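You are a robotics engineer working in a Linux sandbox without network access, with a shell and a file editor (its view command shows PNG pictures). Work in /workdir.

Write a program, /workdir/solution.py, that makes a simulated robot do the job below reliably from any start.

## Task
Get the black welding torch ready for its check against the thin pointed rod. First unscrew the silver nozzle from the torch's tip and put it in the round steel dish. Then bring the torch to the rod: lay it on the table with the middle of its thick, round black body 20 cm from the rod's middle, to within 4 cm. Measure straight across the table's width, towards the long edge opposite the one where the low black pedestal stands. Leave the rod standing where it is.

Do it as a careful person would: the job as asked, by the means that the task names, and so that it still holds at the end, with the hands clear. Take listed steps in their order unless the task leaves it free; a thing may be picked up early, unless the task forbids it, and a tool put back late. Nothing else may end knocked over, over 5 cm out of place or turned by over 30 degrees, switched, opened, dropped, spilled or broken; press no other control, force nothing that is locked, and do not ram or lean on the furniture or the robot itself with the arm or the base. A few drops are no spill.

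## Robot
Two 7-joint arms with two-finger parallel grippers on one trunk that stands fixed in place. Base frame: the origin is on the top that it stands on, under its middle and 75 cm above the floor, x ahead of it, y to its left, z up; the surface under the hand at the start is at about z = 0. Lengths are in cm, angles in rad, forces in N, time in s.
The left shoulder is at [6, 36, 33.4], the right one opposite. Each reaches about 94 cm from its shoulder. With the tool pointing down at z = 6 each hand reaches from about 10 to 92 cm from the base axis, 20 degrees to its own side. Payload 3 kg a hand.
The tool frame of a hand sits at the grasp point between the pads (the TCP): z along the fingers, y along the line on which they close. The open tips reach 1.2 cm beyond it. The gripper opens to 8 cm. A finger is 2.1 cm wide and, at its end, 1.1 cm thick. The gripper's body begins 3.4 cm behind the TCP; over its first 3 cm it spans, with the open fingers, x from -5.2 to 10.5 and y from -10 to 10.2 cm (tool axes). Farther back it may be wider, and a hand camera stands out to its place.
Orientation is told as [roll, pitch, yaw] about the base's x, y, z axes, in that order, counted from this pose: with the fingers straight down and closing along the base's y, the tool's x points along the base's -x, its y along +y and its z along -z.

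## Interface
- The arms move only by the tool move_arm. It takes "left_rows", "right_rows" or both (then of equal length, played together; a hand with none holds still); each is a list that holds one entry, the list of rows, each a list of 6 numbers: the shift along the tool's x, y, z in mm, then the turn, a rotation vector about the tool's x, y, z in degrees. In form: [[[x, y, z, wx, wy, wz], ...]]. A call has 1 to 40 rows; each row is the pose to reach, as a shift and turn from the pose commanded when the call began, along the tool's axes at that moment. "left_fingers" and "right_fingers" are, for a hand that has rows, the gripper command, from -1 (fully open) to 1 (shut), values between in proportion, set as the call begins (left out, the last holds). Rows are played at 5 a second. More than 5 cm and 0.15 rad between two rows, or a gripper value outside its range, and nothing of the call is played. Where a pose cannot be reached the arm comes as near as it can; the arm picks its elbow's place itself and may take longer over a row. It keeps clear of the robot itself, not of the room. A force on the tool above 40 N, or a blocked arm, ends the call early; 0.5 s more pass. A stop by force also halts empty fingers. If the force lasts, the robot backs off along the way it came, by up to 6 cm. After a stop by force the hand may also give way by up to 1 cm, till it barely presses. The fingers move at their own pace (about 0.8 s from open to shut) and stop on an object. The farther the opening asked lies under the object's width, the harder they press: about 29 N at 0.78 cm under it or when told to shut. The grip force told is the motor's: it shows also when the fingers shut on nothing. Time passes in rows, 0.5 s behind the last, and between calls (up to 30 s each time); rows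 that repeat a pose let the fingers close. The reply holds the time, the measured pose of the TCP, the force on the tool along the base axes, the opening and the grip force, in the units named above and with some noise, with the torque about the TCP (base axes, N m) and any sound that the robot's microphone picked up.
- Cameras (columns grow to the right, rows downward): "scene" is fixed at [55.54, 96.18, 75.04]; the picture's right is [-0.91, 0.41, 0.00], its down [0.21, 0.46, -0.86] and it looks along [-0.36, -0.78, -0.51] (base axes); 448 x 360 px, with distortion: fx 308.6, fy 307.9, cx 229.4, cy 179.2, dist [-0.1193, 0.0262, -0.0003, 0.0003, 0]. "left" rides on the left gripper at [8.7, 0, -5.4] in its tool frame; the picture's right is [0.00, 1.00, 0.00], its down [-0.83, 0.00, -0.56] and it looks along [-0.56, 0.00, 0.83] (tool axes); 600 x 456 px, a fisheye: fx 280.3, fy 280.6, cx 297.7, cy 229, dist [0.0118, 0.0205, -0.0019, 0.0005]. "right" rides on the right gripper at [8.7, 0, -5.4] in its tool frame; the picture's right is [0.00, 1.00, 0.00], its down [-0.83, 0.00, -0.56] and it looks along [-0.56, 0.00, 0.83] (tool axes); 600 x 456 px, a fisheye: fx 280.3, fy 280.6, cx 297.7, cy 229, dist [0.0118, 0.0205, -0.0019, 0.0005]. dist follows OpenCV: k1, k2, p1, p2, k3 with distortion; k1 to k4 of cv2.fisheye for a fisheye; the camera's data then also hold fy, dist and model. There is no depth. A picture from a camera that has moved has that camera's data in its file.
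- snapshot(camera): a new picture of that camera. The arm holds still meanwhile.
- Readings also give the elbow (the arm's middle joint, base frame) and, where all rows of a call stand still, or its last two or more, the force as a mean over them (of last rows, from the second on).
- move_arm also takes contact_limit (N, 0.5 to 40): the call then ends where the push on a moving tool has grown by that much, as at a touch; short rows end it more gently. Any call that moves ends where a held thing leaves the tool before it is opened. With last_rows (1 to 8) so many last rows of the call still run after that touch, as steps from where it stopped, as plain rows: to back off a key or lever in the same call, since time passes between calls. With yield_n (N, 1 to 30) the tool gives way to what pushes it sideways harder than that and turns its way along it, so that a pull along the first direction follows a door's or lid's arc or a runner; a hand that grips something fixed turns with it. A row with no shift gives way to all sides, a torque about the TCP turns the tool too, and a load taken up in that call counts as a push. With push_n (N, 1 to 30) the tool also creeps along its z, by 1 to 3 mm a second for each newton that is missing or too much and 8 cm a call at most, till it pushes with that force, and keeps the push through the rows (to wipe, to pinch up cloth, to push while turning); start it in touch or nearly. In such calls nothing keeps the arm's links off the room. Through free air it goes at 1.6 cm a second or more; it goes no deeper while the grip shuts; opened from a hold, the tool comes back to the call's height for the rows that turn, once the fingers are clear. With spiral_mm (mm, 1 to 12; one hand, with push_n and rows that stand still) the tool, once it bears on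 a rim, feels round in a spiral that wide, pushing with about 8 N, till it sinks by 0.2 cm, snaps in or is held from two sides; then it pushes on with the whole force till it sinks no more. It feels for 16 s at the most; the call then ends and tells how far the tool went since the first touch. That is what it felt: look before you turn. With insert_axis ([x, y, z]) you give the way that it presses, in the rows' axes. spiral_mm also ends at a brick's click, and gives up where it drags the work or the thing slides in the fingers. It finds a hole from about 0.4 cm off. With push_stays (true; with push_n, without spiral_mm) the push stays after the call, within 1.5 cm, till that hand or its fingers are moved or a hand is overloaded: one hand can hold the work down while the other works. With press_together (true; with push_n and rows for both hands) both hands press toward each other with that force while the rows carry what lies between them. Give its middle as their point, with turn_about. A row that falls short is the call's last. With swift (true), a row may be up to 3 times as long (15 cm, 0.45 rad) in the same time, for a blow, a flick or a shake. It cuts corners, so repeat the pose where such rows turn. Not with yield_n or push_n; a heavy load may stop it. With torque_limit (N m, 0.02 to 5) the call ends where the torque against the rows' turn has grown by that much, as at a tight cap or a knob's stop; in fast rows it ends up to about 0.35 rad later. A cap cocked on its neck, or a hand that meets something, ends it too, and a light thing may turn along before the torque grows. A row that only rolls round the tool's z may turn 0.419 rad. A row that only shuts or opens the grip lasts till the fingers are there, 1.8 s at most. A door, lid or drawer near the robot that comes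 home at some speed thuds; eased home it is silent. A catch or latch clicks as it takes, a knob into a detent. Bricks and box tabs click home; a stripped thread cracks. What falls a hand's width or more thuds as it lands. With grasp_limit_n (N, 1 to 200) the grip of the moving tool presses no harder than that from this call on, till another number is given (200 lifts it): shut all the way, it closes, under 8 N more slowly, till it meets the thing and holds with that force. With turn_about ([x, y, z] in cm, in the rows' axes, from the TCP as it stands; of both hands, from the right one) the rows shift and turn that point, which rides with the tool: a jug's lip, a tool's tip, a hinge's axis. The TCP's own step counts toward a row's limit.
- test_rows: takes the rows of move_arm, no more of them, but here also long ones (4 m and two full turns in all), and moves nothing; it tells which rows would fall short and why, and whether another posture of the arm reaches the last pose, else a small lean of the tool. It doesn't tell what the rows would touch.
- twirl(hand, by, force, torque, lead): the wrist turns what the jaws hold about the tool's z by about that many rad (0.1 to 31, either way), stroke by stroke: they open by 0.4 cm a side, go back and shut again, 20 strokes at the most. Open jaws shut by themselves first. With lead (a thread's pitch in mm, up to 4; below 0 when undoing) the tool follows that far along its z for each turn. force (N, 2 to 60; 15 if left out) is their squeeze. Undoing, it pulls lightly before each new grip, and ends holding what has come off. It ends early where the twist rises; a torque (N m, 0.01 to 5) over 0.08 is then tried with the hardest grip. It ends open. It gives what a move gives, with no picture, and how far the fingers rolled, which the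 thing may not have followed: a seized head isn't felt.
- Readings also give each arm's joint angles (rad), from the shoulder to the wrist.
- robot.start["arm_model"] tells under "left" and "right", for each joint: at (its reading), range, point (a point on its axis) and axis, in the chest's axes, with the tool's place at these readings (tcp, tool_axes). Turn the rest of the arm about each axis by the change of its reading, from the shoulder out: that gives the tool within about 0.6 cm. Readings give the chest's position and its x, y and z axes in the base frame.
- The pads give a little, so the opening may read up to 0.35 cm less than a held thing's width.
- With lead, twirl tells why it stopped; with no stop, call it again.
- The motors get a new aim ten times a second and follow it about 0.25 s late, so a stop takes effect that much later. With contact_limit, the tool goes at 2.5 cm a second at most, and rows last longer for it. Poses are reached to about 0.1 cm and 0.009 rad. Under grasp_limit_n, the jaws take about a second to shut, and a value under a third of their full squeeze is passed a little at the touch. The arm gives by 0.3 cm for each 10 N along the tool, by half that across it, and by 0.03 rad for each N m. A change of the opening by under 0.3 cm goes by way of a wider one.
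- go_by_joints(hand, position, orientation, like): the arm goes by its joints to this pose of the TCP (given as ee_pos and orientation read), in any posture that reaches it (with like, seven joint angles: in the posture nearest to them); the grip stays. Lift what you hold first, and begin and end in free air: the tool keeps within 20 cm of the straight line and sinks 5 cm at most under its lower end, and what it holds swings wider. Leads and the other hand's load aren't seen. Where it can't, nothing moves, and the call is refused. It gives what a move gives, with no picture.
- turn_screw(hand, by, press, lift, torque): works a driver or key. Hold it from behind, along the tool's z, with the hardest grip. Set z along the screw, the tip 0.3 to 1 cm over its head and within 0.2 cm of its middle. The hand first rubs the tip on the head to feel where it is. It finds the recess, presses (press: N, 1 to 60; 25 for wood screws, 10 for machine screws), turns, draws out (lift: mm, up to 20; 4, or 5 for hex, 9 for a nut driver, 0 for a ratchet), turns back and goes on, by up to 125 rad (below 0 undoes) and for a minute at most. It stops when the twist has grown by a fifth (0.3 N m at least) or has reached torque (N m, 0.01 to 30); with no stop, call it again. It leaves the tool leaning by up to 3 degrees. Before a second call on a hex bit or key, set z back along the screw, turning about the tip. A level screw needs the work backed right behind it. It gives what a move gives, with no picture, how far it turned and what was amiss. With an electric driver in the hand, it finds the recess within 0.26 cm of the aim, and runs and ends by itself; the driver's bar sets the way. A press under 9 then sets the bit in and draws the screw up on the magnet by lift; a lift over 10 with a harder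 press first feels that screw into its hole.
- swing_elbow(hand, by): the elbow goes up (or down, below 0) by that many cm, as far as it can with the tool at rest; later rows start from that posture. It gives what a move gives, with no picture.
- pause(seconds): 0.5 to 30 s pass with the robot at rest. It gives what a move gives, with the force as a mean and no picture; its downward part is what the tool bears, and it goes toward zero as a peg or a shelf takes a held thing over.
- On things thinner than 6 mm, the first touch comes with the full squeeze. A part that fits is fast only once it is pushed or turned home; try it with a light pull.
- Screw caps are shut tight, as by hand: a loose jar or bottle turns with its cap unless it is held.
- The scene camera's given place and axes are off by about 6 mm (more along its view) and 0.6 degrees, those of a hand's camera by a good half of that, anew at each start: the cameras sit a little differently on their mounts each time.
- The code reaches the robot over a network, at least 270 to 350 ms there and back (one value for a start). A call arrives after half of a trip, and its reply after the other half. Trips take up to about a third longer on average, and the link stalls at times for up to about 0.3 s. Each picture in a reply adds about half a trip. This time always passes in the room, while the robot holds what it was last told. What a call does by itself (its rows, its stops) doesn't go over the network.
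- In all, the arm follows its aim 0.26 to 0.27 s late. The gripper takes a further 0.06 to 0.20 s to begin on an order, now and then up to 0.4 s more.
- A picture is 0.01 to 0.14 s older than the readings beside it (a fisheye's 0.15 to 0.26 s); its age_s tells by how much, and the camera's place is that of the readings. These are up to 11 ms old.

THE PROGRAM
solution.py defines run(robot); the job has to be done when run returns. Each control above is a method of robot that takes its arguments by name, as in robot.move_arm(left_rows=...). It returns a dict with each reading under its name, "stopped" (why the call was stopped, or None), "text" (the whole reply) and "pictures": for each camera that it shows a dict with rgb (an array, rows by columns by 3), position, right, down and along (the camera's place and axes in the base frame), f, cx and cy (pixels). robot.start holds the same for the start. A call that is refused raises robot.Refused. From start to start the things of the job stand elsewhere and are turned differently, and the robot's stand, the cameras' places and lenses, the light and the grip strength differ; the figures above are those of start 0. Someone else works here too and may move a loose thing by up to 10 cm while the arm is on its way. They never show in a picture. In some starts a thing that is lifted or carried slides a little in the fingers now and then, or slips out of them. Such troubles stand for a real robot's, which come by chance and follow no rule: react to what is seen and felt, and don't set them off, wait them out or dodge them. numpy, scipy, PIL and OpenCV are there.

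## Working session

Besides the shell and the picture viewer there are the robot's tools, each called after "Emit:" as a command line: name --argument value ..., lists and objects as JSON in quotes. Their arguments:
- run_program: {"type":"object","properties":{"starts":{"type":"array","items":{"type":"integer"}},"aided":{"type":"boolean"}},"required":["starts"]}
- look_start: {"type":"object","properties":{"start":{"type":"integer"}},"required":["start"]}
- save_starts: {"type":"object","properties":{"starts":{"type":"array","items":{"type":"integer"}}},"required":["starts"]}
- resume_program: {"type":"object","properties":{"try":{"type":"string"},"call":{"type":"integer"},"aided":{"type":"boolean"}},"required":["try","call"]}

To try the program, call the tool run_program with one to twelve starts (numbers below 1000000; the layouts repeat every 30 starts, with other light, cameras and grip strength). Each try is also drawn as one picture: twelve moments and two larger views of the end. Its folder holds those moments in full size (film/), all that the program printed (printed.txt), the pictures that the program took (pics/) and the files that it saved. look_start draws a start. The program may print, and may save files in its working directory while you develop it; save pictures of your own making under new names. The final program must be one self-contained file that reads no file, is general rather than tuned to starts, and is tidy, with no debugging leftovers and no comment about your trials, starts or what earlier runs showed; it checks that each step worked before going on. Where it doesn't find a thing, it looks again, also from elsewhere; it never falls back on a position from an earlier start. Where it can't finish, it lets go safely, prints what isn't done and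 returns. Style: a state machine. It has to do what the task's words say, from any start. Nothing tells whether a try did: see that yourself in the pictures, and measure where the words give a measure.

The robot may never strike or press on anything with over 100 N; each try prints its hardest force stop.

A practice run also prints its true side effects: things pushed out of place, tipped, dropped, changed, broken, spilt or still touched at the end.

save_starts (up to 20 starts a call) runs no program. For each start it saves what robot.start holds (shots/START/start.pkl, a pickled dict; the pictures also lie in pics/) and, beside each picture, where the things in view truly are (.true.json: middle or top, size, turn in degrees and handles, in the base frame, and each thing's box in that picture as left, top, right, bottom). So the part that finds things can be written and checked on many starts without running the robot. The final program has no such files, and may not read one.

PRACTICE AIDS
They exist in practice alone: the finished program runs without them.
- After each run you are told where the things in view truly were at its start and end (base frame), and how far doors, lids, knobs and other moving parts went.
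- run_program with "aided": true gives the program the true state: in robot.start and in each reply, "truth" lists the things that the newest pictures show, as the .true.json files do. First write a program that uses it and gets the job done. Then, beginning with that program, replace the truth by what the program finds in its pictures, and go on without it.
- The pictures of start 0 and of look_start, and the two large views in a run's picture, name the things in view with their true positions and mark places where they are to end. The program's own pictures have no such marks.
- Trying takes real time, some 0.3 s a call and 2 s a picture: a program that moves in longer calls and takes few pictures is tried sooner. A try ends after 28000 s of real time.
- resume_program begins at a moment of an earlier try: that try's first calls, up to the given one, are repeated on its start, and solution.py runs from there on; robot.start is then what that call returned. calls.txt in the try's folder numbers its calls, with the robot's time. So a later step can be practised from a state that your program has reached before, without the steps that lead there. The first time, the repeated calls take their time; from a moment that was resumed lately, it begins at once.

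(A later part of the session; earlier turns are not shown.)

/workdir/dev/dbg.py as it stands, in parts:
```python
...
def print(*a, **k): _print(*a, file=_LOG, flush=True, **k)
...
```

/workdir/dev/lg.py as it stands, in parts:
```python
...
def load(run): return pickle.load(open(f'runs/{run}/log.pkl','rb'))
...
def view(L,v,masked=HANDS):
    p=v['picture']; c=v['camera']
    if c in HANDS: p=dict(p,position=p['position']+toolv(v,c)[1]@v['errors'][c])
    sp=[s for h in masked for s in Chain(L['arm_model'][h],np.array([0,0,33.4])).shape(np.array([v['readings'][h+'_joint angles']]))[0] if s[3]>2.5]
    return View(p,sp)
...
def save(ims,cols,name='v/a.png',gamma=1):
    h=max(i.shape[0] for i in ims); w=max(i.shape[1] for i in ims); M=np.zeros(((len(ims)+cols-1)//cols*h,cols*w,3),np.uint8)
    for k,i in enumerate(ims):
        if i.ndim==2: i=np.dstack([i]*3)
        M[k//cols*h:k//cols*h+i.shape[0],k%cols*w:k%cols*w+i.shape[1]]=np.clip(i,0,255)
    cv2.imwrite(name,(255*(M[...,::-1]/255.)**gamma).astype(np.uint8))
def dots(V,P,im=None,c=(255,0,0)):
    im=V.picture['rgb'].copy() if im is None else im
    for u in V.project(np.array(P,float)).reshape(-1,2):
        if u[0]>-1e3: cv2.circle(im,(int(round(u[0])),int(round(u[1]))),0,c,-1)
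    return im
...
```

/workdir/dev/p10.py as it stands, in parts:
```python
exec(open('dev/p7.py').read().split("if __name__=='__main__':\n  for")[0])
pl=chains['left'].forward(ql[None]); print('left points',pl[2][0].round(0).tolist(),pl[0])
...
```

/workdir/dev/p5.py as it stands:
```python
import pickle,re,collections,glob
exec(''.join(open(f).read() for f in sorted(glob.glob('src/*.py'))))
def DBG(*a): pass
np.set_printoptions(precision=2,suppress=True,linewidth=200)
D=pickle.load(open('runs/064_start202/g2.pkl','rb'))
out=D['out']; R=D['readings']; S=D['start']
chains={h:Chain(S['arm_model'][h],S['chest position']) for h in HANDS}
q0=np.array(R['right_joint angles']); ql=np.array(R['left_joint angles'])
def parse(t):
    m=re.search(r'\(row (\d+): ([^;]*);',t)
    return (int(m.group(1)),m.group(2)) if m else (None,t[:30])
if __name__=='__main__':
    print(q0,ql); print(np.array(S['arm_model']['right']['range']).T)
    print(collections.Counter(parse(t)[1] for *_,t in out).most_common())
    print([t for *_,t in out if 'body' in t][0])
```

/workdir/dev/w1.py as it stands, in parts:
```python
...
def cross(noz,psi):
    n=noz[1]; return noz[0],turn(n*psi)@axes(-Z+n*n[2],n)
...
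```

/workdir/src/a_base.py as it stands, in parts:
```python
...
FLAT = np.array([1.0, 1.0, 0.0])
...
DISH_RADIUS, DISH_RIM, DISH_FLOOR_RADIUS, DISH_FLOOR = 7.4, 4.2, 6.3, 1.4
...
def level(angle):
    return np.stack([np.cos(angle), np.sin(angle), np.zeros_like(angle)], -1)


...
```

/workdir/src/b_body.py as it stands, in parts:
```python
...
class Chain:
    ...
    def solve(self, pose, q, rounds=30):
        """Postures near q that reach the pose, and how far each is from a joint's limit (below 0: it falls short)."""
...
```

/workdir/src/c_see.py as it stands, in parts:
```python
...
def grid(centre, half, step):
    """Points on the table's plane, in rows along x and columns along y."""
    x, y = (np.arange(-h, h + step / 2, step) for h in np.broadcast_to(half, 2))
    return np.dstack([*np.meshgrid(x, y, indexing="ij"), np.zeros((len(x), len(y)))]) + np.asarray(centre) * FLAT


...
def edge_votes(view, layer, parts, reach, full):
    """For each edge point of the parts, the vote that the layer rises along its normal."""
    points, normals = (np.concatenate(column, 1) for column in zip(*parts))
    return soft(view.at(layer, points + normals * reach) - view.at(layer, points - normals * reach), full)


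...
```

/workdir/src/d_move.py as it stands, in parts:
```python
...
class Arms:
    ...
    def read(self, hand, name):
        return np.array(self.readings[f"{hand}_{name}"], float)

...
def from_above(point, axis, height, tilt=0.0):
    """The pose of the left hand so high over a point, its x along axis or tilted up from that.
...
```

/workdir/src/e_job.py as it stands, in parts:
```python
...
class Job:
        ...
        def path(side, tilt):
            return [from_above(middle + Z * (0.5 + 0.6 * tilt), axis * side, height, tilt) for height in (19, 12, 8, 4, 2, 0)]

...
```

Emit:
run_program --starts '[322,306,313,300,329,305]' --aided true

```text
start 322: the program ran to its end; ended at 505 s after 176 calls; force stops 0; side effects: none; picture: runs/066_start322/film.png
truly, at the start (base frame, cm): welding torch middle [46.9, -21.4, 3.9], turned -19.0 degrees; gas nozzle middle [42.4, -5.9, 1.1], turned -19.0 degrees; steel parts dish middle [43.8, 23.9, 2.1], turned 155.0 degrees; welding table top top [25.0, 15.0, 0.0], turned -90.0 degrees; contact tip middle [42.7, 21.5, 1.7], turned -100.0 degrees; contact tip middle [43.4, 23.1, 1.7], turned -105.0 degrees; contact tip middle [44.1, 24.6, 1.7], turned -110.0 degrees; contact tip middle [44.9, 26.2, 1.7], turned -115.0 degrees
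truly, at the end (base frame, cm): welding torch middle [11.1, 10.2, 3.8], turned -113.0 degrees; gas nozzle middle [46.8, 22.8, 2.4], turned -26.0 degrees; steel parts dish middle [43.8, 23.9, 2.1], turned 155.0 degrees; welding table top top [25.0, 15.0, 0.0], turned -90.0 degrees; thin pointed rod middle [22.6, 10.4, 6.9], turned -78.0 degrees; contact tip middle [42.7, 21.5, 1.7], turned -100.0 degrees; contact tip middle [43.4, 23.1, 1.7], turned -105.0 degrees; contact tip middle [44.1, 24.6, 1.7], turned -110.0 degrees; contact tip middle [44.9, 26.2, 1.7], turned -115.0 degrees
Trouble: there is no free way for the torch
== check call 173 t 503.0
    check [ 2.07 10.73  4.9   0.32  1.76  1.42  0.  ] [23.  10.4  0. ] 0.9

start 306: the program ran to its end; ended at 405 s after 175 calls; force stops 0; side effects: none; picture: runs/066_start306/film.png
truly, at the start (base frame, cm): welding torch middle [51.9, -26.4, 3.9], turned -19.0 degrees; gas nozzle middle [47.4, -10.9, 1.1], turned -19.0 degrees; steel parts dish middle [43.0, 18.5, 2.1], turned 103.0 degrees; welding table top top [30.0, 10.0, 0.0], turned -90.0 degrees; contact tip middle [45.4, 19.1, 1.7], turned -167.0 degrees; contact tip middle [43.8, 18.7, 1.7], turned -162.0 degrees; contact tip middle [42.1, 18.3, 1.7], turned -157.0 degrees; contact tip middle [40.5, 17.9, 1.7], turned -152.0 degrees
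truly, at the end (base frame, cm): welding torch middle [51.4, -20.0, 14.8], turned -11.0 degrees; gas nozzle middle [55.4, 3.0, 1.0], turned -90.0 degrees; steel parts dish middle [43.0, 18.5, 2.1], turned 103.0 degrees; welding table top top [30.0, 10.0, 0.0], turned -90.0 degrees; contact tip middle [45.4, 19.1, 1.7], turned -167.0 degrees; contact tip middle [43.8, 18.7, 1.7], turned -162.0 degrees; contact tip middle [42.1, 18.3, 1.7], turned -157.0 degrees; contact tip middle [40.5, 17.9, 1.7], turned -152.0 degrees; thin pointed rod middle [31.1, 4.1, 6.9], turned -78.0 degrees
Trouble: the dish is not where it was seen
Trouble: the dish is not where it was seen
Trouble: the dish is not where it was seen
Trouble: the dish is not where it was seen
Not done: the nozzle is not seen in the dish.
Not done: the torch does not lie at its place by the rod.

start 313: the program ran to its end; ended at 355 s after 153 calls; force stops 0; side effects: none; picture: runs/066_start313/film.png
truly, at the start (base frame, cm): welding torch middle [51.9, -21.4, 3.9], turned -19.0 degrees; gas nozzle middle [47.4, -5.9, 1.1], turned -19.0 degrees; steel parts dish middle [54.0, 33.3, 2.1], turned -44.0 degrees; welding table top top [30.0, 15.0, 0.0], turned -90.0 degrees; contact tip middle [52.3, 31.5, 1.7], turned 46.0 degrees; contact tip middle [53.5, 32.7, 1.7], turned 51.0 degrees; contact tip middle [54.6, 33.9, 1.7], turned 56.0 degrees; contact tip middle [55.8, 35.2, 1.7], turned 61.0 degrees; thin pointed rod middle [32.4, 22.0, 6.9], turned -78.0 degrees
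truly, at the end (base frame, cm): welding torch middle [12.1, 11.8, 3.8], turned 146.0 degrees; gas nozzle middle [56.8, 31.2, 2.4], turned -44.0 degrees; steel parts dish middle [54.0, 33.3, 2.1], turned -44.0 degrees; welding table top top [30.0, 15.0, 0.0], turned -90.0 degrees; contact tip middle [52.3, 31.5, 1.7], turned 46.0 degrees; contact tip middle [53.5, 32.7, 1.7], turned 51.0 degrees; contact tip middle [54.6, 33.9, 1.7], turned 56.0 degrees; contact tip middle [55.8, 35.2, 1.7], turned 61.0 degrees
== check call 141 t 336.1
    check [14.55 20.61  4.9  -1.46  1.76  1.42  0.  ] [32.2 21.2  0. ] 2.08

start 300: the program ran to its end; ended at 432 s after 168 calls; force stops 0; side effects: none; picture: runs/066_start300/film.png
truly, at the start (base frame, cm): welding torch middle [48.3, -3.2, 3.9], turned 26.0 degrees; gas nozzle middle [34.1, 4.6, 1.1], turned 26.0 degrees; steel parts dish middle [20.8, 23.2, 2.1], turned 100.0 degrees; welding table top top [7.1, 7.1, 0.0], turned -45.0 degrees
truly, at the end (base frame, cm): welding torch middle [-6.1, -12.6, 3.8], turned 29.0 degrees; gas nozzle middle [21.1, 20.3, 2.4], turned -78.0 degrees; steel parts dish middle [20.8, 23.2, 2.1], turned 100.0 degrees; welding table top top [7.1, 7.1, 0.0], turned -45.0 degrees; thin pointed rod middle [15.5, -5.9, 6.9], turned -33.0 degrees
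Trouble: the left arm finds no free way
== check call 165 t 430.2
    check [  0.97 -18.52   4.9    2.8    1.76   1.42   0.  ] [15.39 -5.99  0.  ] 1.1

start 329: the program ran to its end; ended at 373 s after 157 calls; force stops 0; side effects: none; picture: runs/066_start329/film.png
truly, at the start (base frame, cm): welding torch middle [46.9, -21.4, 3.9], turned -19.0 degrees; gas nozzle middle [42.4, -5.9, 1.1], turned -19.0 degrees; steel parts dish middle [40.5, 42.1, 2.1], turned -137.0 degrees; welding table top top [25.0, 15.0, 0.0], turned -90.0 degrees; contact tip middle [42.3, 40.2, 1.7], turned -32.0 degrees; contact tip middle [41.1, 41.4, 1.7], turned -37.0 degrees; contact tip middle [40.0, 42.7, 1.7], turned -42.0 degrees; contact tip middle [38.8, 43.9, 1.7], turned -47.0 degrees; thin pointed rod middle [24.9, 12.1, 6.9], turned -78.0 degrees
truly, at the end (base frame, cm): welding torch middle [10.8, 5.1, 3.8], turned -153.0 degrees; gas nozzle middle [42.5, 44.0, 2.4], turned 45.0 degrees; steel parts dish middle [40.5, 42.1, 2.1], turned -137.0 degrees; welding table top top [25.0, 15.0, 0.0], turned -90.0 degrees
== check call 145 t 355.3
    check [ 4.3  11.65  4.9  -0.39  1.76  1.42  0.  ] [25.2 13.6  0. ] 0.76

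start 305: the program ran to its end; ended at 342 s after 166 calls; force stops 0; side effects: none; picture: runs/066_start305/film.png
truly, at the start (base frame, cm): welding torch middle [51.9, -21.4, 3.9], turned -19.0 degrees; gas nozzle middle [47.4, -5.9, 1.1], turned -19.0 degrees; steel parts dish middle [57.5, 8.6, 2.1], turned -80.0 degrees; welding table top top [30.0, 15.0, 0.0], turned -90.0 degrees; contact tip middle [55.0, 8.2, 1.7], turned 10.0 degrees; contact tip middle [56.7, 8.5, 1.7], turned 15.0 degrees; contact tip middle [58.4, 8.8, 1.7], turned 20.0 degrees; contact tip middle [60.1, 9.1, 1.7], turned 25.0 degrees; thin pointed rod middle [29.7, 2.1, 6.9], turned -78.0 degrees
truly, at the end (base frame, cm): welding torch middle [12.8, -6.3, 4.6], turned 160.0 degrees; gas nozzle middle [58.5, 6.1, 2.4], turned -79.0 degrees; steel parts dish middle [57.5, 8.6, 2.1], turned -80.0 degrees; welding table top top [30.0, 15.0, 0.0], turned -90.0 degrees; thin pointed rod middle [29.7, 2.1, 6.9], turned -78.0 degrees; contact tip middle [55.0, 8.2, 1.7], turned 10.0 degrees
Trouble: the right arm fell short of its way
Trouble: the right hand cannot be drawn back
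Trouble: the right hand cannot be drawn back
Trouble: the right hand cannot be drawn back
```

```bash
cd /workdir && grep -v -E "pull|stroke|drawn|bear" runs/066_start306/log.txt | cut -c1-170 | sed -n '24,60p'; echo; tail -32 runs/066_start305/log.txt | cut -c1-230
```

```text
    carry [[50.7, -31.7, 10.7, 1.9, 0.9], [47.9, -26.2, 10.5, 1.8, 0.5], [47.6, -20.5, 10.2, 1.6, 0.0]] [ 47.99 -19.04   6.65   1.53   0.     1.42   0.  ] score -2.42 301
    test every row is in reach
    lifted [  0.7   1.6 -12.8] [-0.04 -0.61 -0.01] 3.62
    carried [ -0.6   0.2 -13.2] [-0.04 -0.01  0.09] 3.62
    stop 21 move_arm stopped in row 17 (right hand): the force on the tool changed by as much as was asked; the
    touched [ 0.03  0.07 -0.01] [  0.1  -0.3 -12.3] 3.62
== meet_nozzle call 24 t 67.9
    reach left 0 margin 0.42 room 6.1 [-0.23 -0.04 -0.02  1.97  0.27  2.04 -0.43] [0.09 0.7  0.22 1.69 1.5  1.68 1.47]
      TRUE welding torch [ 51.4 -19.4  14.8] -11.0 42
      TRUE gas nozzle [ 53.1 -19.8  31.1] -11.0 42
    nozzle [ 53.23 -19.91  31.14] [ 0.66 -0.15  0.73] prior [ 52.86 -19.97  31.31] [ 0.64 -0.12  0.76] 0.8
== loosen call 35 t 88.6
== unscrew call 55 t 125.8
== place_nozzle call 107 t 243.1
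    reach left 6 margin 0.33 room 5.2 [-0.    0.59  0.53  1.7   1.49  1.28  1.66] [-0.88 -0.96  1.27  2.55  0.98  1.22  1.29]
      TRUE gas nozzle [42.9 18.8 24. ] -1.0 88
      fit [43.1  18.27  0.  ] 0.89 0.26
    dish [43.1  18.27  0.  ] [42.95 18.42  0.  ]
    copper 382.78 0.03 0.14
    reach left 4 margin 0.55 room 6.6 [-0.85 -0.91  1.26  2.56  0.95  1.18  1.31] [-1.38 -0.56  1.65  2.22  0.72  1.29  0.11]
      TRUE gas nozzle [46.3 16.1 11.2] -78.0 71
      fit [39.25 17.64  0.  ] 0.32 0.32
    dish None [43.1  18.27  0.  ]
Trouble: the dish is not where it was seen
== recover call 112 t 252.5
    back off left [0.0, 0.0, 0.0]
    test every row is in reach
    reach left 6 margin 0.91 room 17.7 [-1.16 -0.52  1.48  2.3   0.69  1.29  0.16] [-1.05 -0.06  0.8   1.97  0.29  2.05 -0.47]
    back off right [1.6, 3.3, 18.9]
    test every row is in reach
== survey call 119 t 274.4
    reach left 6 margin 0.51 room 10.1 [-1.11 -0.06  0.85  1.97  0.29  2.05 -0.47] [-0.72 -0.88  0.82  2.37  0.69  1.72 -0.19]
      TRUE welding torch [ 51.4 -20.   14.8] -11.0 42
      TRUE gas nozzle [37.5 19.1 38.8] -92.0 75
    reach right 6 margin 0.49 room 3.4 [-1.82  0.44  1.65  2.6   0.78  0.88 -2.27] [-0.49 -0.73  0.69  2.39  0.57  1.61 -0.06]
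    reach left 6 margin 1.16 room 11.7 [-0.69 -0.85  0.81  2.38  0.67  1.71 -0.18] [-0.42  0.29  0.67  1.48  0.03  1.96  0.26]
      TRUE gas nozzle [56.8 25.4 42.7] -95.0 56

    test right hand would fall short: row 1, 2 (row 1: joint 4 at its end (1 is at the shoulder); short by 11.9 cm and 0.0 rad; another posture of the arm reaches the last pose)
    test right hand would fall short: row 1, 2 (row 1: joint 4 at its end (1 is at the shoulder); short by 12.0 cm and 0.0 rad; no clear posture reaches the last pose from here; it does with the tool turned by
    test right hand would fall short: row 1 (row 1: joint 4 at its end (1 is at the shoulder); short by 12.0 cm and 0.0 rad; another posture of the arm reaches the last pose)
    test right hand would fall short: row 1 (row 1: joint 4 at its end (1 is at the shoulder); short by 11.9 cm and 0.0 rad; another posture of the arm reaches the last pose)
    test right hand would fall short: row 1 (row 1: joint 4 at its end (1 is at the shoulder); short by 12.0 cm and 0.0 rad; no clear posture reaches the last pose from here; it does with the tool turned by [-
Trouble: the right hand cannot be drawn back
== recover call 146 t 329.0
    back off right [0.0, 0.0, 0.0]
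    test right hand would fall short: row 1, 2 (row 1: joint 4 at its end (1 is at the shoulder); short by 12.0 cm and 0.0 rad; another posture of the arm reaches the last pose)
    test right hand would fall short: row 1, 2 (row 1: joint 4 at its end (1 is at the shoulder); short by 11.9 cm and 0.0 rad; another posture of the arm reaches the last pose)
    test right hand would fall short: row 1, 2 (row 1: joint 4 at its end (1 is at the shoulder); short by 12.0 cm and 0.0 rad; no clear posture reaches the last pose from here; it does with the tool turned by
    test right hand would fall short: row 1 (row 1: joint 4 at its end (1 is at the shoulder); short by 12.0 cm and 0.0 rad; another posture of the arm reaches the last pose)
    test right hand would fall short: row 1 (row 1: joint 4 at its end (1 is at the shoulder); short by 11.9 cm and 0.0 rad; another posture of the arm reaches the last pose)
    test right hand would fall short: row 1 (row 1: joint 4 at its end (1 is at the shoulder); short by 12.0 cm and 0.0 rad; no clear posture reaches the last pose from here; it does with the tool turned by [-
Trouble: the right hand cannot be drawn back
== recover call 153 t 333.5
    back off right [0.0, 0.0, 0.0]
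    test right hand would fall short: row 1, 2 (row 1: joint 4 at its end (1 is at the shoulder); short by 12.0 cm and 0.0 rad; another posture of the arm reaches the last pose)
    test right hand would fall short: row 1, 2 (row 1: joint 4 at its end (1 is at the shoulder); short by 11.9 cm and 0.0 rad; another posture of the arm reaches the last pose)
    test right hand would fall short: row 1, 2 (row 1: joint 4 at its end (1 is at the shoulder); short by 12.0 cm and 0.0 rad; no clear posture reaches the last pose from here; it does with the tool turned by
    test right hand would fall short: row 1 (row 1: joint 4 at its end (1 is at the shoulder); short by 12.0 cm and 0.0 rad; another posture of the arm reaches the last pose)
    test right hand would fall short: row 1 (row 1: joint 4 at its end (1 is at the shoulder); short by 11.9 cm and 0.0 rad; another posture of the arm reaches the last pose)
    test right hand would fall short: row 1 (row 1: joint 4 at its end (1 is at the shoulder); short by 12.0 cm and 0.0 rad; no clear posture reaches the last pose from here; it does with the tool turned by [-
Trouble: the right hand cannot be drawn back
== give_up call 160 t 337.9
    back off right [0.0, 0.0, 0.0]
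    test right hand would fall short: row 1, 2 (row 1: joint 4 at its end (1 is at the shoulder); short by 12.0 cm and 0.0 rad; another posture of the arm reaches the last pose)
    test right hand would fall short: row 1, 2 (row 1: joint 4 at its end (1 is at the shoulder); short by 11.9 cm and 0.0 rad; another posture of the arm reaches the last pose)
    test right hand would fall short: row 1, 2 (row 1: joint 4 at its end (1 is at the shoulder); short by 12.0 cm and 0.0 rad; no clear posture reaches the last pose from here; it does with the tool turned by
    test right hand would fall short: row 1 (row 1: joint 4 at its end (1 is at the shoulder); short by 12.0 cm and 0.0 rad; another posture of the arm reaches the last pose)
    test right hand would fall short: row 1 (row 1: joint 4 at its end (1 is at the shoulder); short by 11.9 cm and 0.0 rad; another posture of the arm reaches the last pose)
    test right hand would fall short: row 1 (row 1: joint 4 at its end (1 is at the shoulder); short by 12.0 cm and 0.0 rad; no clear posture reaches the last pose from here; it does with the tool turned by [-
```

```bash
cd /workdir && cat dev/lg.py; grep -A22 "== lay_torch" runs/066_start322/log.txt | head -50 | cut -c1-200; grep -B6 -A12 "Trouble:" runs/066_start300/log.txt | cut -c1-200
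```

```text
import time,glob,pickle,sys
def DBG(*a): print(*[round(float(x), 2) if isinstance(x, (float, np.floating)) else x for x in a],end='; ')
for f in sorted(glob.glob('src/*.py')): exec(open(f).read())
np.set_printoptions(precision=2,suppress=True,linewidth=200)
def load(run): return pickle.load(open(f'runs/{run}/log.pkl','rb'))
def toolv(v,h): r=v['readings']; return np.array(r[h+'_ee_pos']),Rotation.from_euler('xyz',r[h+'_orientation']).as_matrix()@TOOL_DOWN
def view(L,v,masked=HANDS):
    p=v['picture']; c=v['camera']
    if c in HANDS: p=dict(p,position=p['position']+toolv(v,c)[1]@v['errors'][c])
    sp=[s for h in masked for s in Chain(L['arm_model'][h],np.array([0,0,33.4])).shape(np.array([v['readings'][h+'_joint angles']]))[0] if s[3]>2.5]
    return View(p,sp)
def crop(V,P,r,size=300,im=None):
    u,v=V.project(np.array(P,float)); M=np.array([[size/2/r,0,size/2-u*size/2/r],[0,size/2/r,size/2-v*size/2/r]])
    return cv2.warpAffine(V.picture['rgb'] if im is None else im,M,(size,size),flags=cv2.INTER_CUBIC)
def save(ims,cols,name='v/a.png',gamma=1):
    h=max(i.shape[0] for i in ims); w=max(i.shape[1] for i in ims); M=np.zeros(((len(ims)+cols-1)//cols*h,cols*w,3),np.uint8)
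    for k,i in enumerate(ims):
        if i.ndim==2: i=np.dstack([i]*3)
        M[k//cols*h:k//cols*h+i.shape[0],k%cols*w:k%cols*w+i.shape[1]]=np.clip(i,0,255)
    cv2.imwrite(name,(255*(M[...,::-1]/255.)**gamma).astype(np.uint8))
def dots(V,P,im=None,c=(255,0,0)):
    im=V.picture['rgb'].copy() if im is None else im
    for u in V.project(np.array(P,float)).reshape(-1,2):
        if u[0]>-1e3: cv2.circle(im,(int(round(u[0])),int(round(u[1]))),0,c,-1)
    return im
def outline(V,caps):
    P=[]
    for a,b,r in caps:
        for t in np.linspace(0,1,25):
            c=np.array(a)+(np.array(b)-np.array(a))*t; ax=np.array(b,float)-a; s=unit(np.cross(c-V.eye,ax if np.linalg.norm(ax)>0 else Z)); u=np.cross(s,unit(c-V.eye))
            P+=[c+r*(s*np.cos(x)+u*np.sin(x)) for x in (np.linspace(0,2*np.pi,40) if t in(0,1) else (0,np.pi))]
    return np.array(P)
== lay_torch call 124 t 272.8
    reach left 6 margin 0.91 room 19.0 [-0.15  0.25  0.34  1.48  0.1   1.96  0.19] [-0.42 -0.04  0.18  1.97  0.28  2.04 -0.44]
    carry [[44.8, -16.4, 18.8, 1.6, 1.0], [12.4, -0.8, 21.1, 0.6, 1.2], [5.8, 12.9, 19.5, 0.3, 1.8]] [ 2.99 11.99  4.9   0.3   1.76  1.42 -0.12] score -7.7 166
    test right hand would fall short: row 32, 33, 34, 35, 36, 37, 38 (row 32: the arm would meet the robot's body; short by 0.6 cm and 0.0 rad; no clear posture reaches the last pose from here; it doe
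    test right hand would fall short: row 34, 35, 36, 37, 38 (row 34: the arm would meet the robot's body; short by 1.7 cm and 0.017 rad; no clear posture reaches the last pose from here; it does with
    test right hand would fall short: row 34, 35, 36, 37, 38 (row 34: the arm would meet the robot's body; short by 0.4 cm and 0.0 rad; no clear posture reaches the last pose from here; it does with t
    test right hand would fall short: row 35, 36, 37, 38 (row 35: the arm would meet the robot's body; short by 1.1 cm and 0.0 rad; no clear posture reaches the last pose from here; it does with the t
    carry [[43.5, -2.2, 16.4, 1.7, 0.5], [24.6, -3.2, 16.4, -0.1, 1.3], [4.0, 12.4, 15.9, -0.4, 1.8]] [ 4.24 10.7   4.9  -0.44  1.76  1.42  0.  ] score -9.05 59
    test right hand would fall short: row 20, 23, 24, 25, 26, 27, 28, 29, 30, 31, 32, 33, 34, 35, 36, 37, 38 (row 20: the arm would meet the robot's body; short by 0.6 cm and 0.017 rad; no clear postu
    test right hand would fall short: row 19, 20, 21, 22, 23, 24, 25, 26, 27, 28, 29, 30, 31, 32, 33, 34, 35, 36, 37, 38 (row 19: the arm would meet the robot's body; short by 0.9 cm and 0.052 rad; no
    test right hand would fall short: row 20, 22, 23, 24, 25, 26, 27, 28, 29, 30, 31, 32, 33, 34, 35, 36, 37, 38 (row 20: the arm would meet the robot's body; short by 1.9 cm and 0.035 rad; no clear p
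    test right hand would fall short: row 20, 23, 24, 25, 26, 27, 28, 29, 30, 31, 32, 33, 34, 35, 36, 37, 38 (row 20: the arm would meet the robot's body; short by 0.3 cm and 0.0 rad; no clear posture
    carry [[47.7, -14.2, 15.4, 1.4, 0.5], [17.0, 3.1, 17.7, -0.3, 1.4], [4.6, 12.5, 17.7, -0.4, 1.8]] [ 4.25 10.68  4.9  -0.44  1.76  1.42  0.  ] score -9.04 53
    test right hand would fall short: row 33, 34, 35, 36, 37, 38 (row 33: the arm would meet the robot's body; short by 1.7 cm and 0.0 rad; no clear posture reaches the last pose from here; it does wi
    test right hand would fall short: row 28, 32, 33, 34, 35, 36, 37, 38 (row 28: the arm would meet the other arm; short by 0.8 cm and 0.0 rad; no clear posture reaches the last pose from here; it do
    test right hand would fall short: row 33, 34, 35, 36, 37, 38 (row 33: the arm would meet the robot's body; short by 2.0 cm and 0.0 rad; no clear posture reaches the last pose from here; it does wi
    test right hand would fall short: row 33, 34, 35, 36, 37, 38 (row 33: the arm would meet the robot's body; short by 0.9 cm and 0.0 rad; no clear posture reaches the last pose from here; it does wi
    carry [[42.8, 4.4, 15.5, 2.1, 0.0], [41.9, -8.8, 18.6, 1.1, 0.9], [5.6, 7.8, 18.5, -0.1, 1.8]] [ 4.12 10.53  4.9  -0.42  1.76  1.42  0.  ] score -9.94 0
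    carry [[46.4, -10.3, 19.3, 2.4, 0.4], [41.0, -15.4, 19.4, 0.5, 1.2], [5.2, 9.4, 18.6, -0.1, 1.8]] [ 4.19 10.48  4.9  -0.43  1.76  1.42  0.  ] score -9.84 27
    test right hand would fall short: row 23, 26, 27, 28, 29, 30, 31, 32, 33, 34, 35, 36, 37, 38 (row 23: the arm would meet the robot's body; short by 2.2 cm and 0.105 rad; no clear posture reaches t
    test right hand would fall short: row 24, 26, 27, 28, 29, 30, 31, 32, 33, 34, 35, 36, 37, 38 (row 24: the arm would meet the robot's body; short by 2.0 cm and 0.105 rad; no clear posture reaches t
    carry [[50.6, -18.9, 18.1, 1.5, 0.5], [26.5, -6.6, 18.1, -0.0, 1.5], [4.7, 9.7, 17.9, -0.2, 1.8]] [ 4.25 10.61  4.9  -0.44  1.76  1.42  0.  ] score -9.39 0
    carry [[50.1, -11.4, 17.2, 2.1, 0.4], [36.7, -15.6, 19.2, 0.1, 1.6], [5.1, 9.3, 18.3, -0.2, 1.8]] [ 3.98 10.14  4.9  -0.4   1.76  1.42  0.  ] score -9.64 33
--
== lay_torch call 162 t 450.0
    carry [[51.2, 0.6, 10.5, 1.9, 0.3], [25.7, -6.3, 20.0, 0.6, 1.4], [4.8, 12.5, 19.7, 0.3, 1.8]] [ 2.17 11.53  4.9   0.29  1.76  1.42 -0.1 ] score -8.51 207
    test every row is in reach
    lifted [ -0.3  -0.2 -12.1] [ 0.02 -0.05  0.02] 3.65
    carried [ -0.1   0.6 -12.4] [-0.07 -0.75  0.04] 3.62
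    stop 168 move_arm stopped in row 14 (right hand): the force on the tool changed by as much as was asked; the
    touched [0.07 0.18 0.05] [ 2.5  0.5 -7.6] 3.62
      bear [ 2.5  0.5 -7.6] [ 8.26 13.52  3.75]
      bear [ 1.6  0.  -4.6] [ 8.26 13.54  3.71]
      bear [-0.6  2.8  0.1] [ 8.33 13.51  3.63]
== check call 173 t 503.0
      TRUE welding torch [11.1 10.2  3.8] -113.0 92
    sight [ 2.07 10.73  4.9   0.32  1.76  1.42  0.  ] 0.71 moved [-0.23 -0.35  0.    0.03]
      fit [23.  10.4  0. ] 0.72 0.29
    check [ 2.07 10.73  4.9   0.32  1.76  1.42  0.  ] [23.  10.4  0. ] 0.9
    reach left 5 margin 0.40 room 5.9 [-0.04  0.8   0.59  1.55  1.42  1.43  1.61] [ 0.03 -0.06  0.69  2.48  0.03  1.33  1.49]
      TRUE gas nozzle [31.2 14.2 19.6] -45.0 88
      fit [20.92 23.2   0.  ] 0.94 0.26
    dish [20.92 23.2   0.  ] [20.6 23.2  0. ]
    copper 162.42 0.01 0.09
    no way [-0.06 -0.05 -0.04] [ 8.06  8.9  10.21] [-0.65 -0.52 -0.44]
Trouble: the left arm finds no free way
== recover call 109 t 260.0
    back off left [0.0, 0.0, 0.0]
    test every row is in reach
    reach left 6 margin 0.91 room 18.6 [ 0.08 -0.14  0.62  2.22  0.05  1.65  1.45] [-0.21 -0.04 -0.03  1.97  0.27  2.04 -0.43]
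    back off right [1.3, 3.1, 17.7]
    test every row is in reach
== survey call 116 t 284.2
    reach left 6 margin 0.47 room 17.0 [-0.22 -0.04 -0.02  1.97  0.27  2.04 -0.43] [-0.16 -0.6   0.45  2.41  0.42  1.5   0.1 ]
      TRUE gas nozzle [37.4 19.  38.8] -84.0 77
    reach right 6 margin 0.50 room 4.2 [-0.92 -0.01  0.73  2.53  1.1   1.22 -2.49] [-0.72 -0.88  0.82  2.38  0.68  1.72 -0.19]
    reach left 6 margin 1.16 room 17.2 [-0.13 -0.59  0.43  2.41  0.41  1.5   0.12] [-0.14  0.25  0.33  1.48  0.1   1.96  0.19]
      TRUE gas nozzle [56.8 25.3 42.8] -78.0 58
```

```bash
cd /workdir && grep -A16 "== lay_torch" runs/066_start305/log.txt | cut -c1-250 | head -30; cat > /tmp/o.py <<'EOF'
exec(open('dev/lg.py').read())
L=load('066_start305')
for n,name,r in L['calls']:
    if 128<=n<=141 and name!='test_rows': print(n,name,np.array(r['right_ee_pos']),np.array(r['right_joint angles']),np.array(r['right_elbow']))
L=load('066_start306')
vs=[v for v in L['views'] if v['state']=='place_nozzle'][:4]
ims=[]
for v in vs:
    V=view(L,v); im=V.picture['rgb'].copy(); im[np.isnan(V.layers['light'])]//=2
    ims.append(dots(V,np.array([43,18.5,4.2])+7.4*level(np.arange(36)*np.pi/18),im))
save(ims[:2],2)
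EOF
python3 /tmp/o.py
```

```text
== lay_torch call 125 t 277.1
    reach left 6 margin 0.91 room 19.0 [-0.05  0.24  0.23  1.48  0.12  1.97  0.18] [-0.27 -0.04  0.03  1.97  0.27  2.04 -0.43]
    carry [[54.7, -29.9, 13.1, 1.3, 0.7], [26.2, -18.0, 11.1, -0.4, 1.6], [17.8, 4.6, 8.5, -1.5, 1.8]] [12.57  2.11  4.9  -1.52  1.76  1.42 -0.3 ] score -10.39 159
    test right hand would fall short: row 31, 32, 33, 34, 35, 36, 37, 38 (row 31: the arm would meet the robot's body; short by 0.6 cm and 1.85 rad; another posture of the arm reaches the last pose)
    test right hand would fall short: row 31, 32, 33, 34, 35, 36, 37, 38 (row 31: the arm would meet the robot's body; short by 0.6 cm and 1.815 rad; another posture of the arm reaches the last pose)
    test every row is in reach
    lifted [  0.5  -1.  -12.6] [-0.01 -0.06  0.02] 3.6
    carried [ -0.5   0.4 -12.9] [-0.14 -0.65  0.17] 3.6
    stop 133 move_arm stopped in row 17 (right hand): the force on the tool changed by as much as was asked; the
    touched [ 0.2   0.06 -0.3 ] [ 0.3 -1.9 -8.3] 3.6
      bear [ 0.3 -1.9 -8.3] [14.79 -2.9   3.4 ]
      bear [ 0.6 -0.6 -6.1] [14.74 -2.93  3.35]
      bear [ 0.8 -1.3 -2.8] [14.77 -2.95  3.28]
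      bear [1.3 0.9 0. ] [14.77 -2.95  3.27]
Trouble: the right arm fell short of its way
== recover call 139 t 326.6
    back off right [0.0, 0.0, 0.0]
130 move_arm [ 47.93 -18.77  16.59] [-0.78  0.17  0.89  2.55  1.31  0.9  -2.53] [ 17.77 -39.    63.57]
131 move_arm [ 28.41 -14.71   8.77] [-1.46 -0.31  2.    2.69  1.03  1.13  0.54] [ 12.02 -22.19  62.51]
132 move_arm [16.11 -2.46  7.18] [-1.18 -0.23  2.26  2.8   1.78  0.92  0.73] [  7.23 -22.13  62.96]
133 move_arm [14.79 -2.9   3.4 ] [-1.21 -0.41  2.35  2.77  1.93  1.04  0.62] [  5.1  -17.29  60.21]
134 move_arm [14.74 -2.93  3.35] [-1.21 -0.41  2.35  2.77  1.93  1.05  0.61] [  5.05 -17.2   59.86]
135 move_arm [14.77 -2.95  3.28] [-1.22 -0.42  2.36  2.77  1.93  1.06  0.61] [  5.22 -16.77  59.94]
136 move_arm [14.77 -2.95  3.27] [-1.22 -0.42  2.36  2.77  1.93  1.07  0.6 ] [  5.22 -16.77  59.94]
137 move_arm [14.75 -3.18  3.29] [-1.22 -0.42  2.35  2.78  1.93  1.07  0.6 ] [  5.36 -17.1   59.87]
138 move_arm [14.81 -2.83  8.96] [-1.11 -0.09  2.21  2.84  1.73  0.8   0.76] [  8.72 -26.07  64.35]
139 move_arm [15.5  -6.96 13.79] [-1.24  0.43  2.29  3.03  1.54  0.34  0.78] [ 14.59 -41.47  64.43]
140 pause [15.5  -6.95 13.79] [-1.24  0.43  2.29  3.03  1.54  0.34  0.78] [ 14.59 -41.47  64.43]
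```

View /workdir/v/a.png

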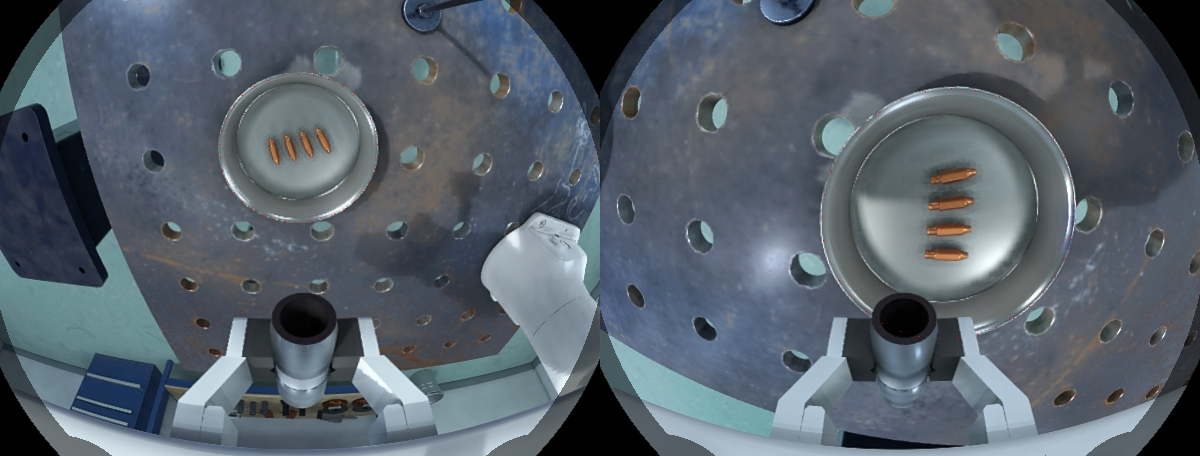

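```bash
cd /workdir && cat > dev/t13.py <<'EOF'
exec(open('dev/lg.py').read())
def DBG(*a): pass
around=level(np.arange(0,2*np.pi,np.pi/18))
def votes(V,m,reach,R=DISH_RADIUS,z=DISH_RIM): return edge_votes(V,'light',[(m[:,None]+around*R+Z*z,-around[None])],reach,0.25)
if __name__=='__main__':
  for run in sorted(os.listdir('runs')) if (os:=__import__('os')) else 0:
    if int(run[:3])<52 or not os.path.exists(f'runs/{run}/log.pkl'): continue
    try: L=load(run)
    except Exception: continue
    vs=[v for v in L['views'] if v['state']=='place_nozzle' and v['truth']][:2]
    for v in vs:
        t=[t for t in v['truth'] if t['name']=='steel parts dish']
        if not t: continue
        d=np.array(t[0]['centre'])*FLAT; V=view(L,v)
        g=grid(d,10,0.25).reshape(-1,3); near=np.linalg.norm(g-d,axis=1)<0.7; far=np.linalg.norm(g-d,axis=1)>1.5
        o=[]
        a,b,c=votes(V,g,0.9),votes(V,g,0.4),votes(V,g,0.15)
        for s in (a.mean(1),b.mean(1),c.mean(1),(a+b+c).mean(1)/3,np.maximum(b,c).mean(1)):
            o.append('%.2f/%.2f'%(s[near].max(),s[far].max()))
        print(run,int(V.eye[2]),*o)
EOF
python3 dev/t13.py
```

```text
052_start0 23 0.79/0.48 0.91/0.30 0.69/0.22 0.76/0.28 0.93/0.36
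052_start0 24 0.81/0.43 0.93/0.32 0.78/0.26 0.80/0.30 0.94/0.37
052_start5 29 0.76/0.41 0.87/0.33 0.75/0.22 0.77/0.30 0.88/0.36
052_start5 27 0.78/0.53 0.86/0.34 0.76/0.24 0.75/0.33 0.90/0.40
052_start6 29 0.81/0.43 0.90/0.28 0.81/0.17 0.74/0.26 0.93/0.35
052_start6 27 0.81/0.40 0.93/0.30 0.72/0.20 0.76/0.27 0.96/0.34
052_start7 28 0.85/0.36 0.94/0.27 0.77/0.23 0.82/0.25 0.94/0.33
052_start7 27 0.88/0.42 0.95/0.32 0.83/0.21 0.85/0.27 0.96/0.34
052_start8 29 0.84/0.46 0.92/0.34 0.85/0.22 0.82/0.32 0.93/0.41
052_start8 27 0.87/0.48 0.89/0.32 0.82/0.23 0.80/0.31 0.94/0.39
054_start0 28 0.81/0.43 0.92/0.30 0.85/0.22 0.82/0.27 0.94/0.34
054_start0 25 0.77/0.49 0.89/0.37 0.72/0.23 0.74/0.34 0.90/0.41
054_start10 29 0.91/0.40 0.95/0.31 0.82/0.20 0.83/0.27 0.96/0.34
054_start10 28 0.85/0.44 0.89/0.26 0.77/0.19 0.78/0.28 0.91/0.35
054_start11 29 0.72/0.41 0.88/0.37 0.76/0.27 0.75/0.32 0.89/0.40
054_start11 27 0.73/0.40 0.89/0.31 0.77/0.19 0.75/0.27 0.91/0.36
054_start12 29 0.84/0.46 0.92/0.36 0.78/0.27 0.80/0.33 0.93/0.40
054_start12 28 0.83/0.46 0.89/0.30 0.76/0.20 0.79/0.27 0.91/0.37
054_start6 29 0.79/0.42 0.90/0.27 0.84/0.16 0.75/0.25 0.94/0.34
054_start6 29 0.75/0.36 0.93/0.31 0.77/0.21 0.78/0.25 0.94/0.36
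054_start8 29 0.84/0.45 0.93/0.33 0.86/0.22 0.82/0.32 0.94/0.40
054_start8 27 0.87/0.49 0.91/0.30 0.78/0.19 0.78/0.31 0.93/0.37
054_start9 29 0.76/0.46 0.90/0.29 0.73/0.18 0.76/0.30 0.92/0.31
054_start9 27 0.71/0.44 0.84/0.30 0.68/0.21 0.66/0.29 0.86/0.33
055_start200 29 0.83/0.45 0.89/0.35 0.74/0.24 0.77/0.33 0.94/0.37
055_start200 16 0.77/0.56 0.73/0.32 0.68/0.23 0.64/0.32 0.82/0.40
055_start201 29 0.83/0.40 0.83/0.29 0.73/0.20 0.72/0.25 0.85/0.37
055_start201 16 0.58/0.50 0.73/0.32 0.68/0.24 0.61/0.32 0.80/0.40
055_start202 29 0.75/0.42 0.85/0.28 0.77/0.17 0.69/0.25 0.87/0.36
055_start202 16 0.66/0.47 0.77/0.39 0.64/0.28 0.56/0.37 0.80/0.43
055_start204 29 0.83/0.49 0.96/0.35 0.75/0.20 0.79/0.34 0.96/0.36
055_start204 20 0.75/0.41 0.82/0.32 0.76/0.22 0.70/0.30 0.85/0.39
055_start205 29 0.95/0.41 0.96/0.32 0.82/0.19 0.86/0.26 0.97/0.36
055_start205 16 0.68/0.49 0.73/0.30 0.65/0.22 0.64/0.27 0.76/0.35
060_start202 29 0.75/0.40 0.86/0.29 0.80/0.17 0.71/0.25 0.88/0.38
060_start202 16 0.79/0.48 0.83/0.39 0.67/0.29 0.66/0.38 0.87/0.44
066_start300 24 0.82/0.42 0.93/0.29 0.77/0.23 0.81/0.27 0.94/0.36
066_start300 27 0.88/0.42 0.90/0.31 0.72/0.22 0.80/0.27 0.91/0.39
066_start305 29 0.76/0.42 0.88/0.31 0.77/0.23 0.77/0.29 0.91/0.33
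066_start305 16 0.70/0.55 0.79/0.36 0.65/0.25 0.63/0.34 0.84/0.41
066_start306 28 0.70/0.38 0.87/0.25 0.78/0.19 0.69/0.24 0.89/0.32
066_start306 18 0.23/0.41 0.58/0.31 0.44/0.23 0.34/0.29 0.65/0.39
066_start313 28 0.85/0.41 0.94/0.28 0.73/0.18 0.77/0.26 0.94/0.32
066_start313 16 0.81/0.46 0.86/0.34 0.64/0.24 0.73/0.32 0.87/0.39
066_start322 29 0.71/0.39 0.82/0.30 0.66/0.17 0.64/0.25 0.84/0.37
066_start322 17 0.62/0.48 0.64/0.38 0.49/0.26 0.46/0.33 0.72/0.42
066_start329 29 0.81/0.37 0.82/0.27 0.76/0.21 0.73/0.25 0.87/0.35
066_start329 17 0.64/0.44 0.80/0.33 0.67/0.23 0.66/0.31 0.84/0.38
```

```bash
cd /workdir && cat > /tmp/o.py <<'EOF'
exec(open('dev/p5.py').read().split("if __name__")[0])
ch=chains['left']; rng=np.random.default_rng(0)
for dish in ([20.9,23.2,0],[28.6,25.9,0]):
  dish=np.array(dish); print(dish)
  for a in np.arange(0,360,45):
    way=level(np.radians(a)); o=[]
    for side in (1,-1):
        for tilt in (0,0.3,0.55):
            p=[from_above(dish+way*2.9+Z*(3.5+0.9*tilt),np.cross(Z,way)*side,h,tilt) for h in (19,12,8,4,2,0)]
            q=ch.home+rng.normal(size=(64,7))*[0.6,0.3,0.6,0.3,0.7,0.4,1.3]; M=[]
            for k,s in enumerate(p):
                q,m=ch.solve((s[0][None],s[1][None]),q,14 if k else 50); M.append(m)
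            M=np.array(M); b=M.min(0).argmax(); o.append('%5.2f@%d(%2d)'%(M[:,b].min(),M[:,b].argmin(),(M.min(0)>0.03).sum()))
    print('%3d'%a,*o)
EOF
python3 /tmp/o.py; grep -B1 -A1 copper runs/066_start300/log.txt | cut -c1-150; grep "TRUE gas" runs/066_start300/log.txt | tail -1
```

```text
[20.9 23.2  0. ]
  0 -0.31@5( 0) -0.08@5( 0)  0.06@5( 4) -0.31@5( 0) -0.50@4( 0) -0.64@4( 0)
 45 -0.45@5( 0) -0.07@5( 0)  0.11@5( 4) -0.45@5( 0) -1.47@5( 0) -0.52@5( 0)
 90 -0.70@5( 0) -0.51@5( 0)  0.00@5( 0) -0.71@5( 0) -1.37@4( 0) -0.57@0( 0)
135 -0.68@5( 0) -0.71@5( 0) -0.39@5( 0) -1.45@4( 0) -1.07@5( 0) -0.53@5( 0)
180 -0.62@5( 0) -0.79@5( 0) -0.66@0( 0) -0.62@5( 0) -0.32@5( 0) -0.06@5( 0)
225 -0.49@5( 0) -1.49@3( 0) -1.38@3( 0) -0.49@5( 0) -0.10@5( 0)  0.05@5( 1)
270 -0.33@5( 0) -0.54@4( 0) -0.53@0( 0) -0.33@5( 0) -0.07@5( 0)  0.08@5( 1)
315 -0.27@5( 0) -0.25@5( 0) -0.15@5( 0) -0.27@5( 0) -0.21@5( 0) -0.08@5( 0)
[28.6 25.9  0. ]
  0  0.00@4( 0)  0.06@5( 4)  0.14@5(54)  0.00@4( 0) -0.09@4( 0) -0.08@4( 0)
 45 -0.07@4( 0)  0.09@5( 8)  0.21@5(63) -0.07@5( 0) -0.43@3( 0) -1.03@3( 0)
 90 -0.19@5( 0)  0.03@5( 0)  0.17@5(63) -0.19@5( 0) -0.49@0( 0) -1.44@4( 0)
135 -0.30@5( 0) -0.13@5( 0) -0.04@5( 0) -0.30@5( 0) -0.39@4( 0) -0.39@5( 0)
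180 -0.29@5( 0) -0.40@4( 0) -0.43@4( 0) -0.29@5( 0) -0.10@5( 0)  0.03@5( 1)
225 -0.18@5( 0) -0.59@0( 0) -0.84@3( 0) -0.18@5( 0) -0.03@5( 0)  0.14@5(64)
270 -0.06@4( 0) -0.36@0( 0) -1.35@4( 0) -0.07@4( 0)  0.09@5( 5)  0.23@5(64)
315  0.00@4( 0) -0.07@4( 0) -0.05@4( 0)  0.00@4( 0)  0.06@5( 3)  0.13@5(59)
    dish [20.92 23.2   0.  ] [20.6 23.2  0. ]
    copper 162.42 0.01 0.09
    no way [-0.06 -0.05 -0.04] [ 8.06  8.9  10.21] [-0.65 -0.52 -0.44]
--
    dish [20.88 23.29  0.  ] [20.57 23.2   0.  ]
    copper 327.54 0.02 0.13
    reach left 11 margin 0.06 room 4.2 [-0.83 -0.85  1.51  2.43  0.62  1.57  0.2 ] [-1.29 -0.73  1.75  2.29  0.63  1.69  0.26]
      TRUE gas nozzle [21.1 20.3  2.4] -78.0 90
```

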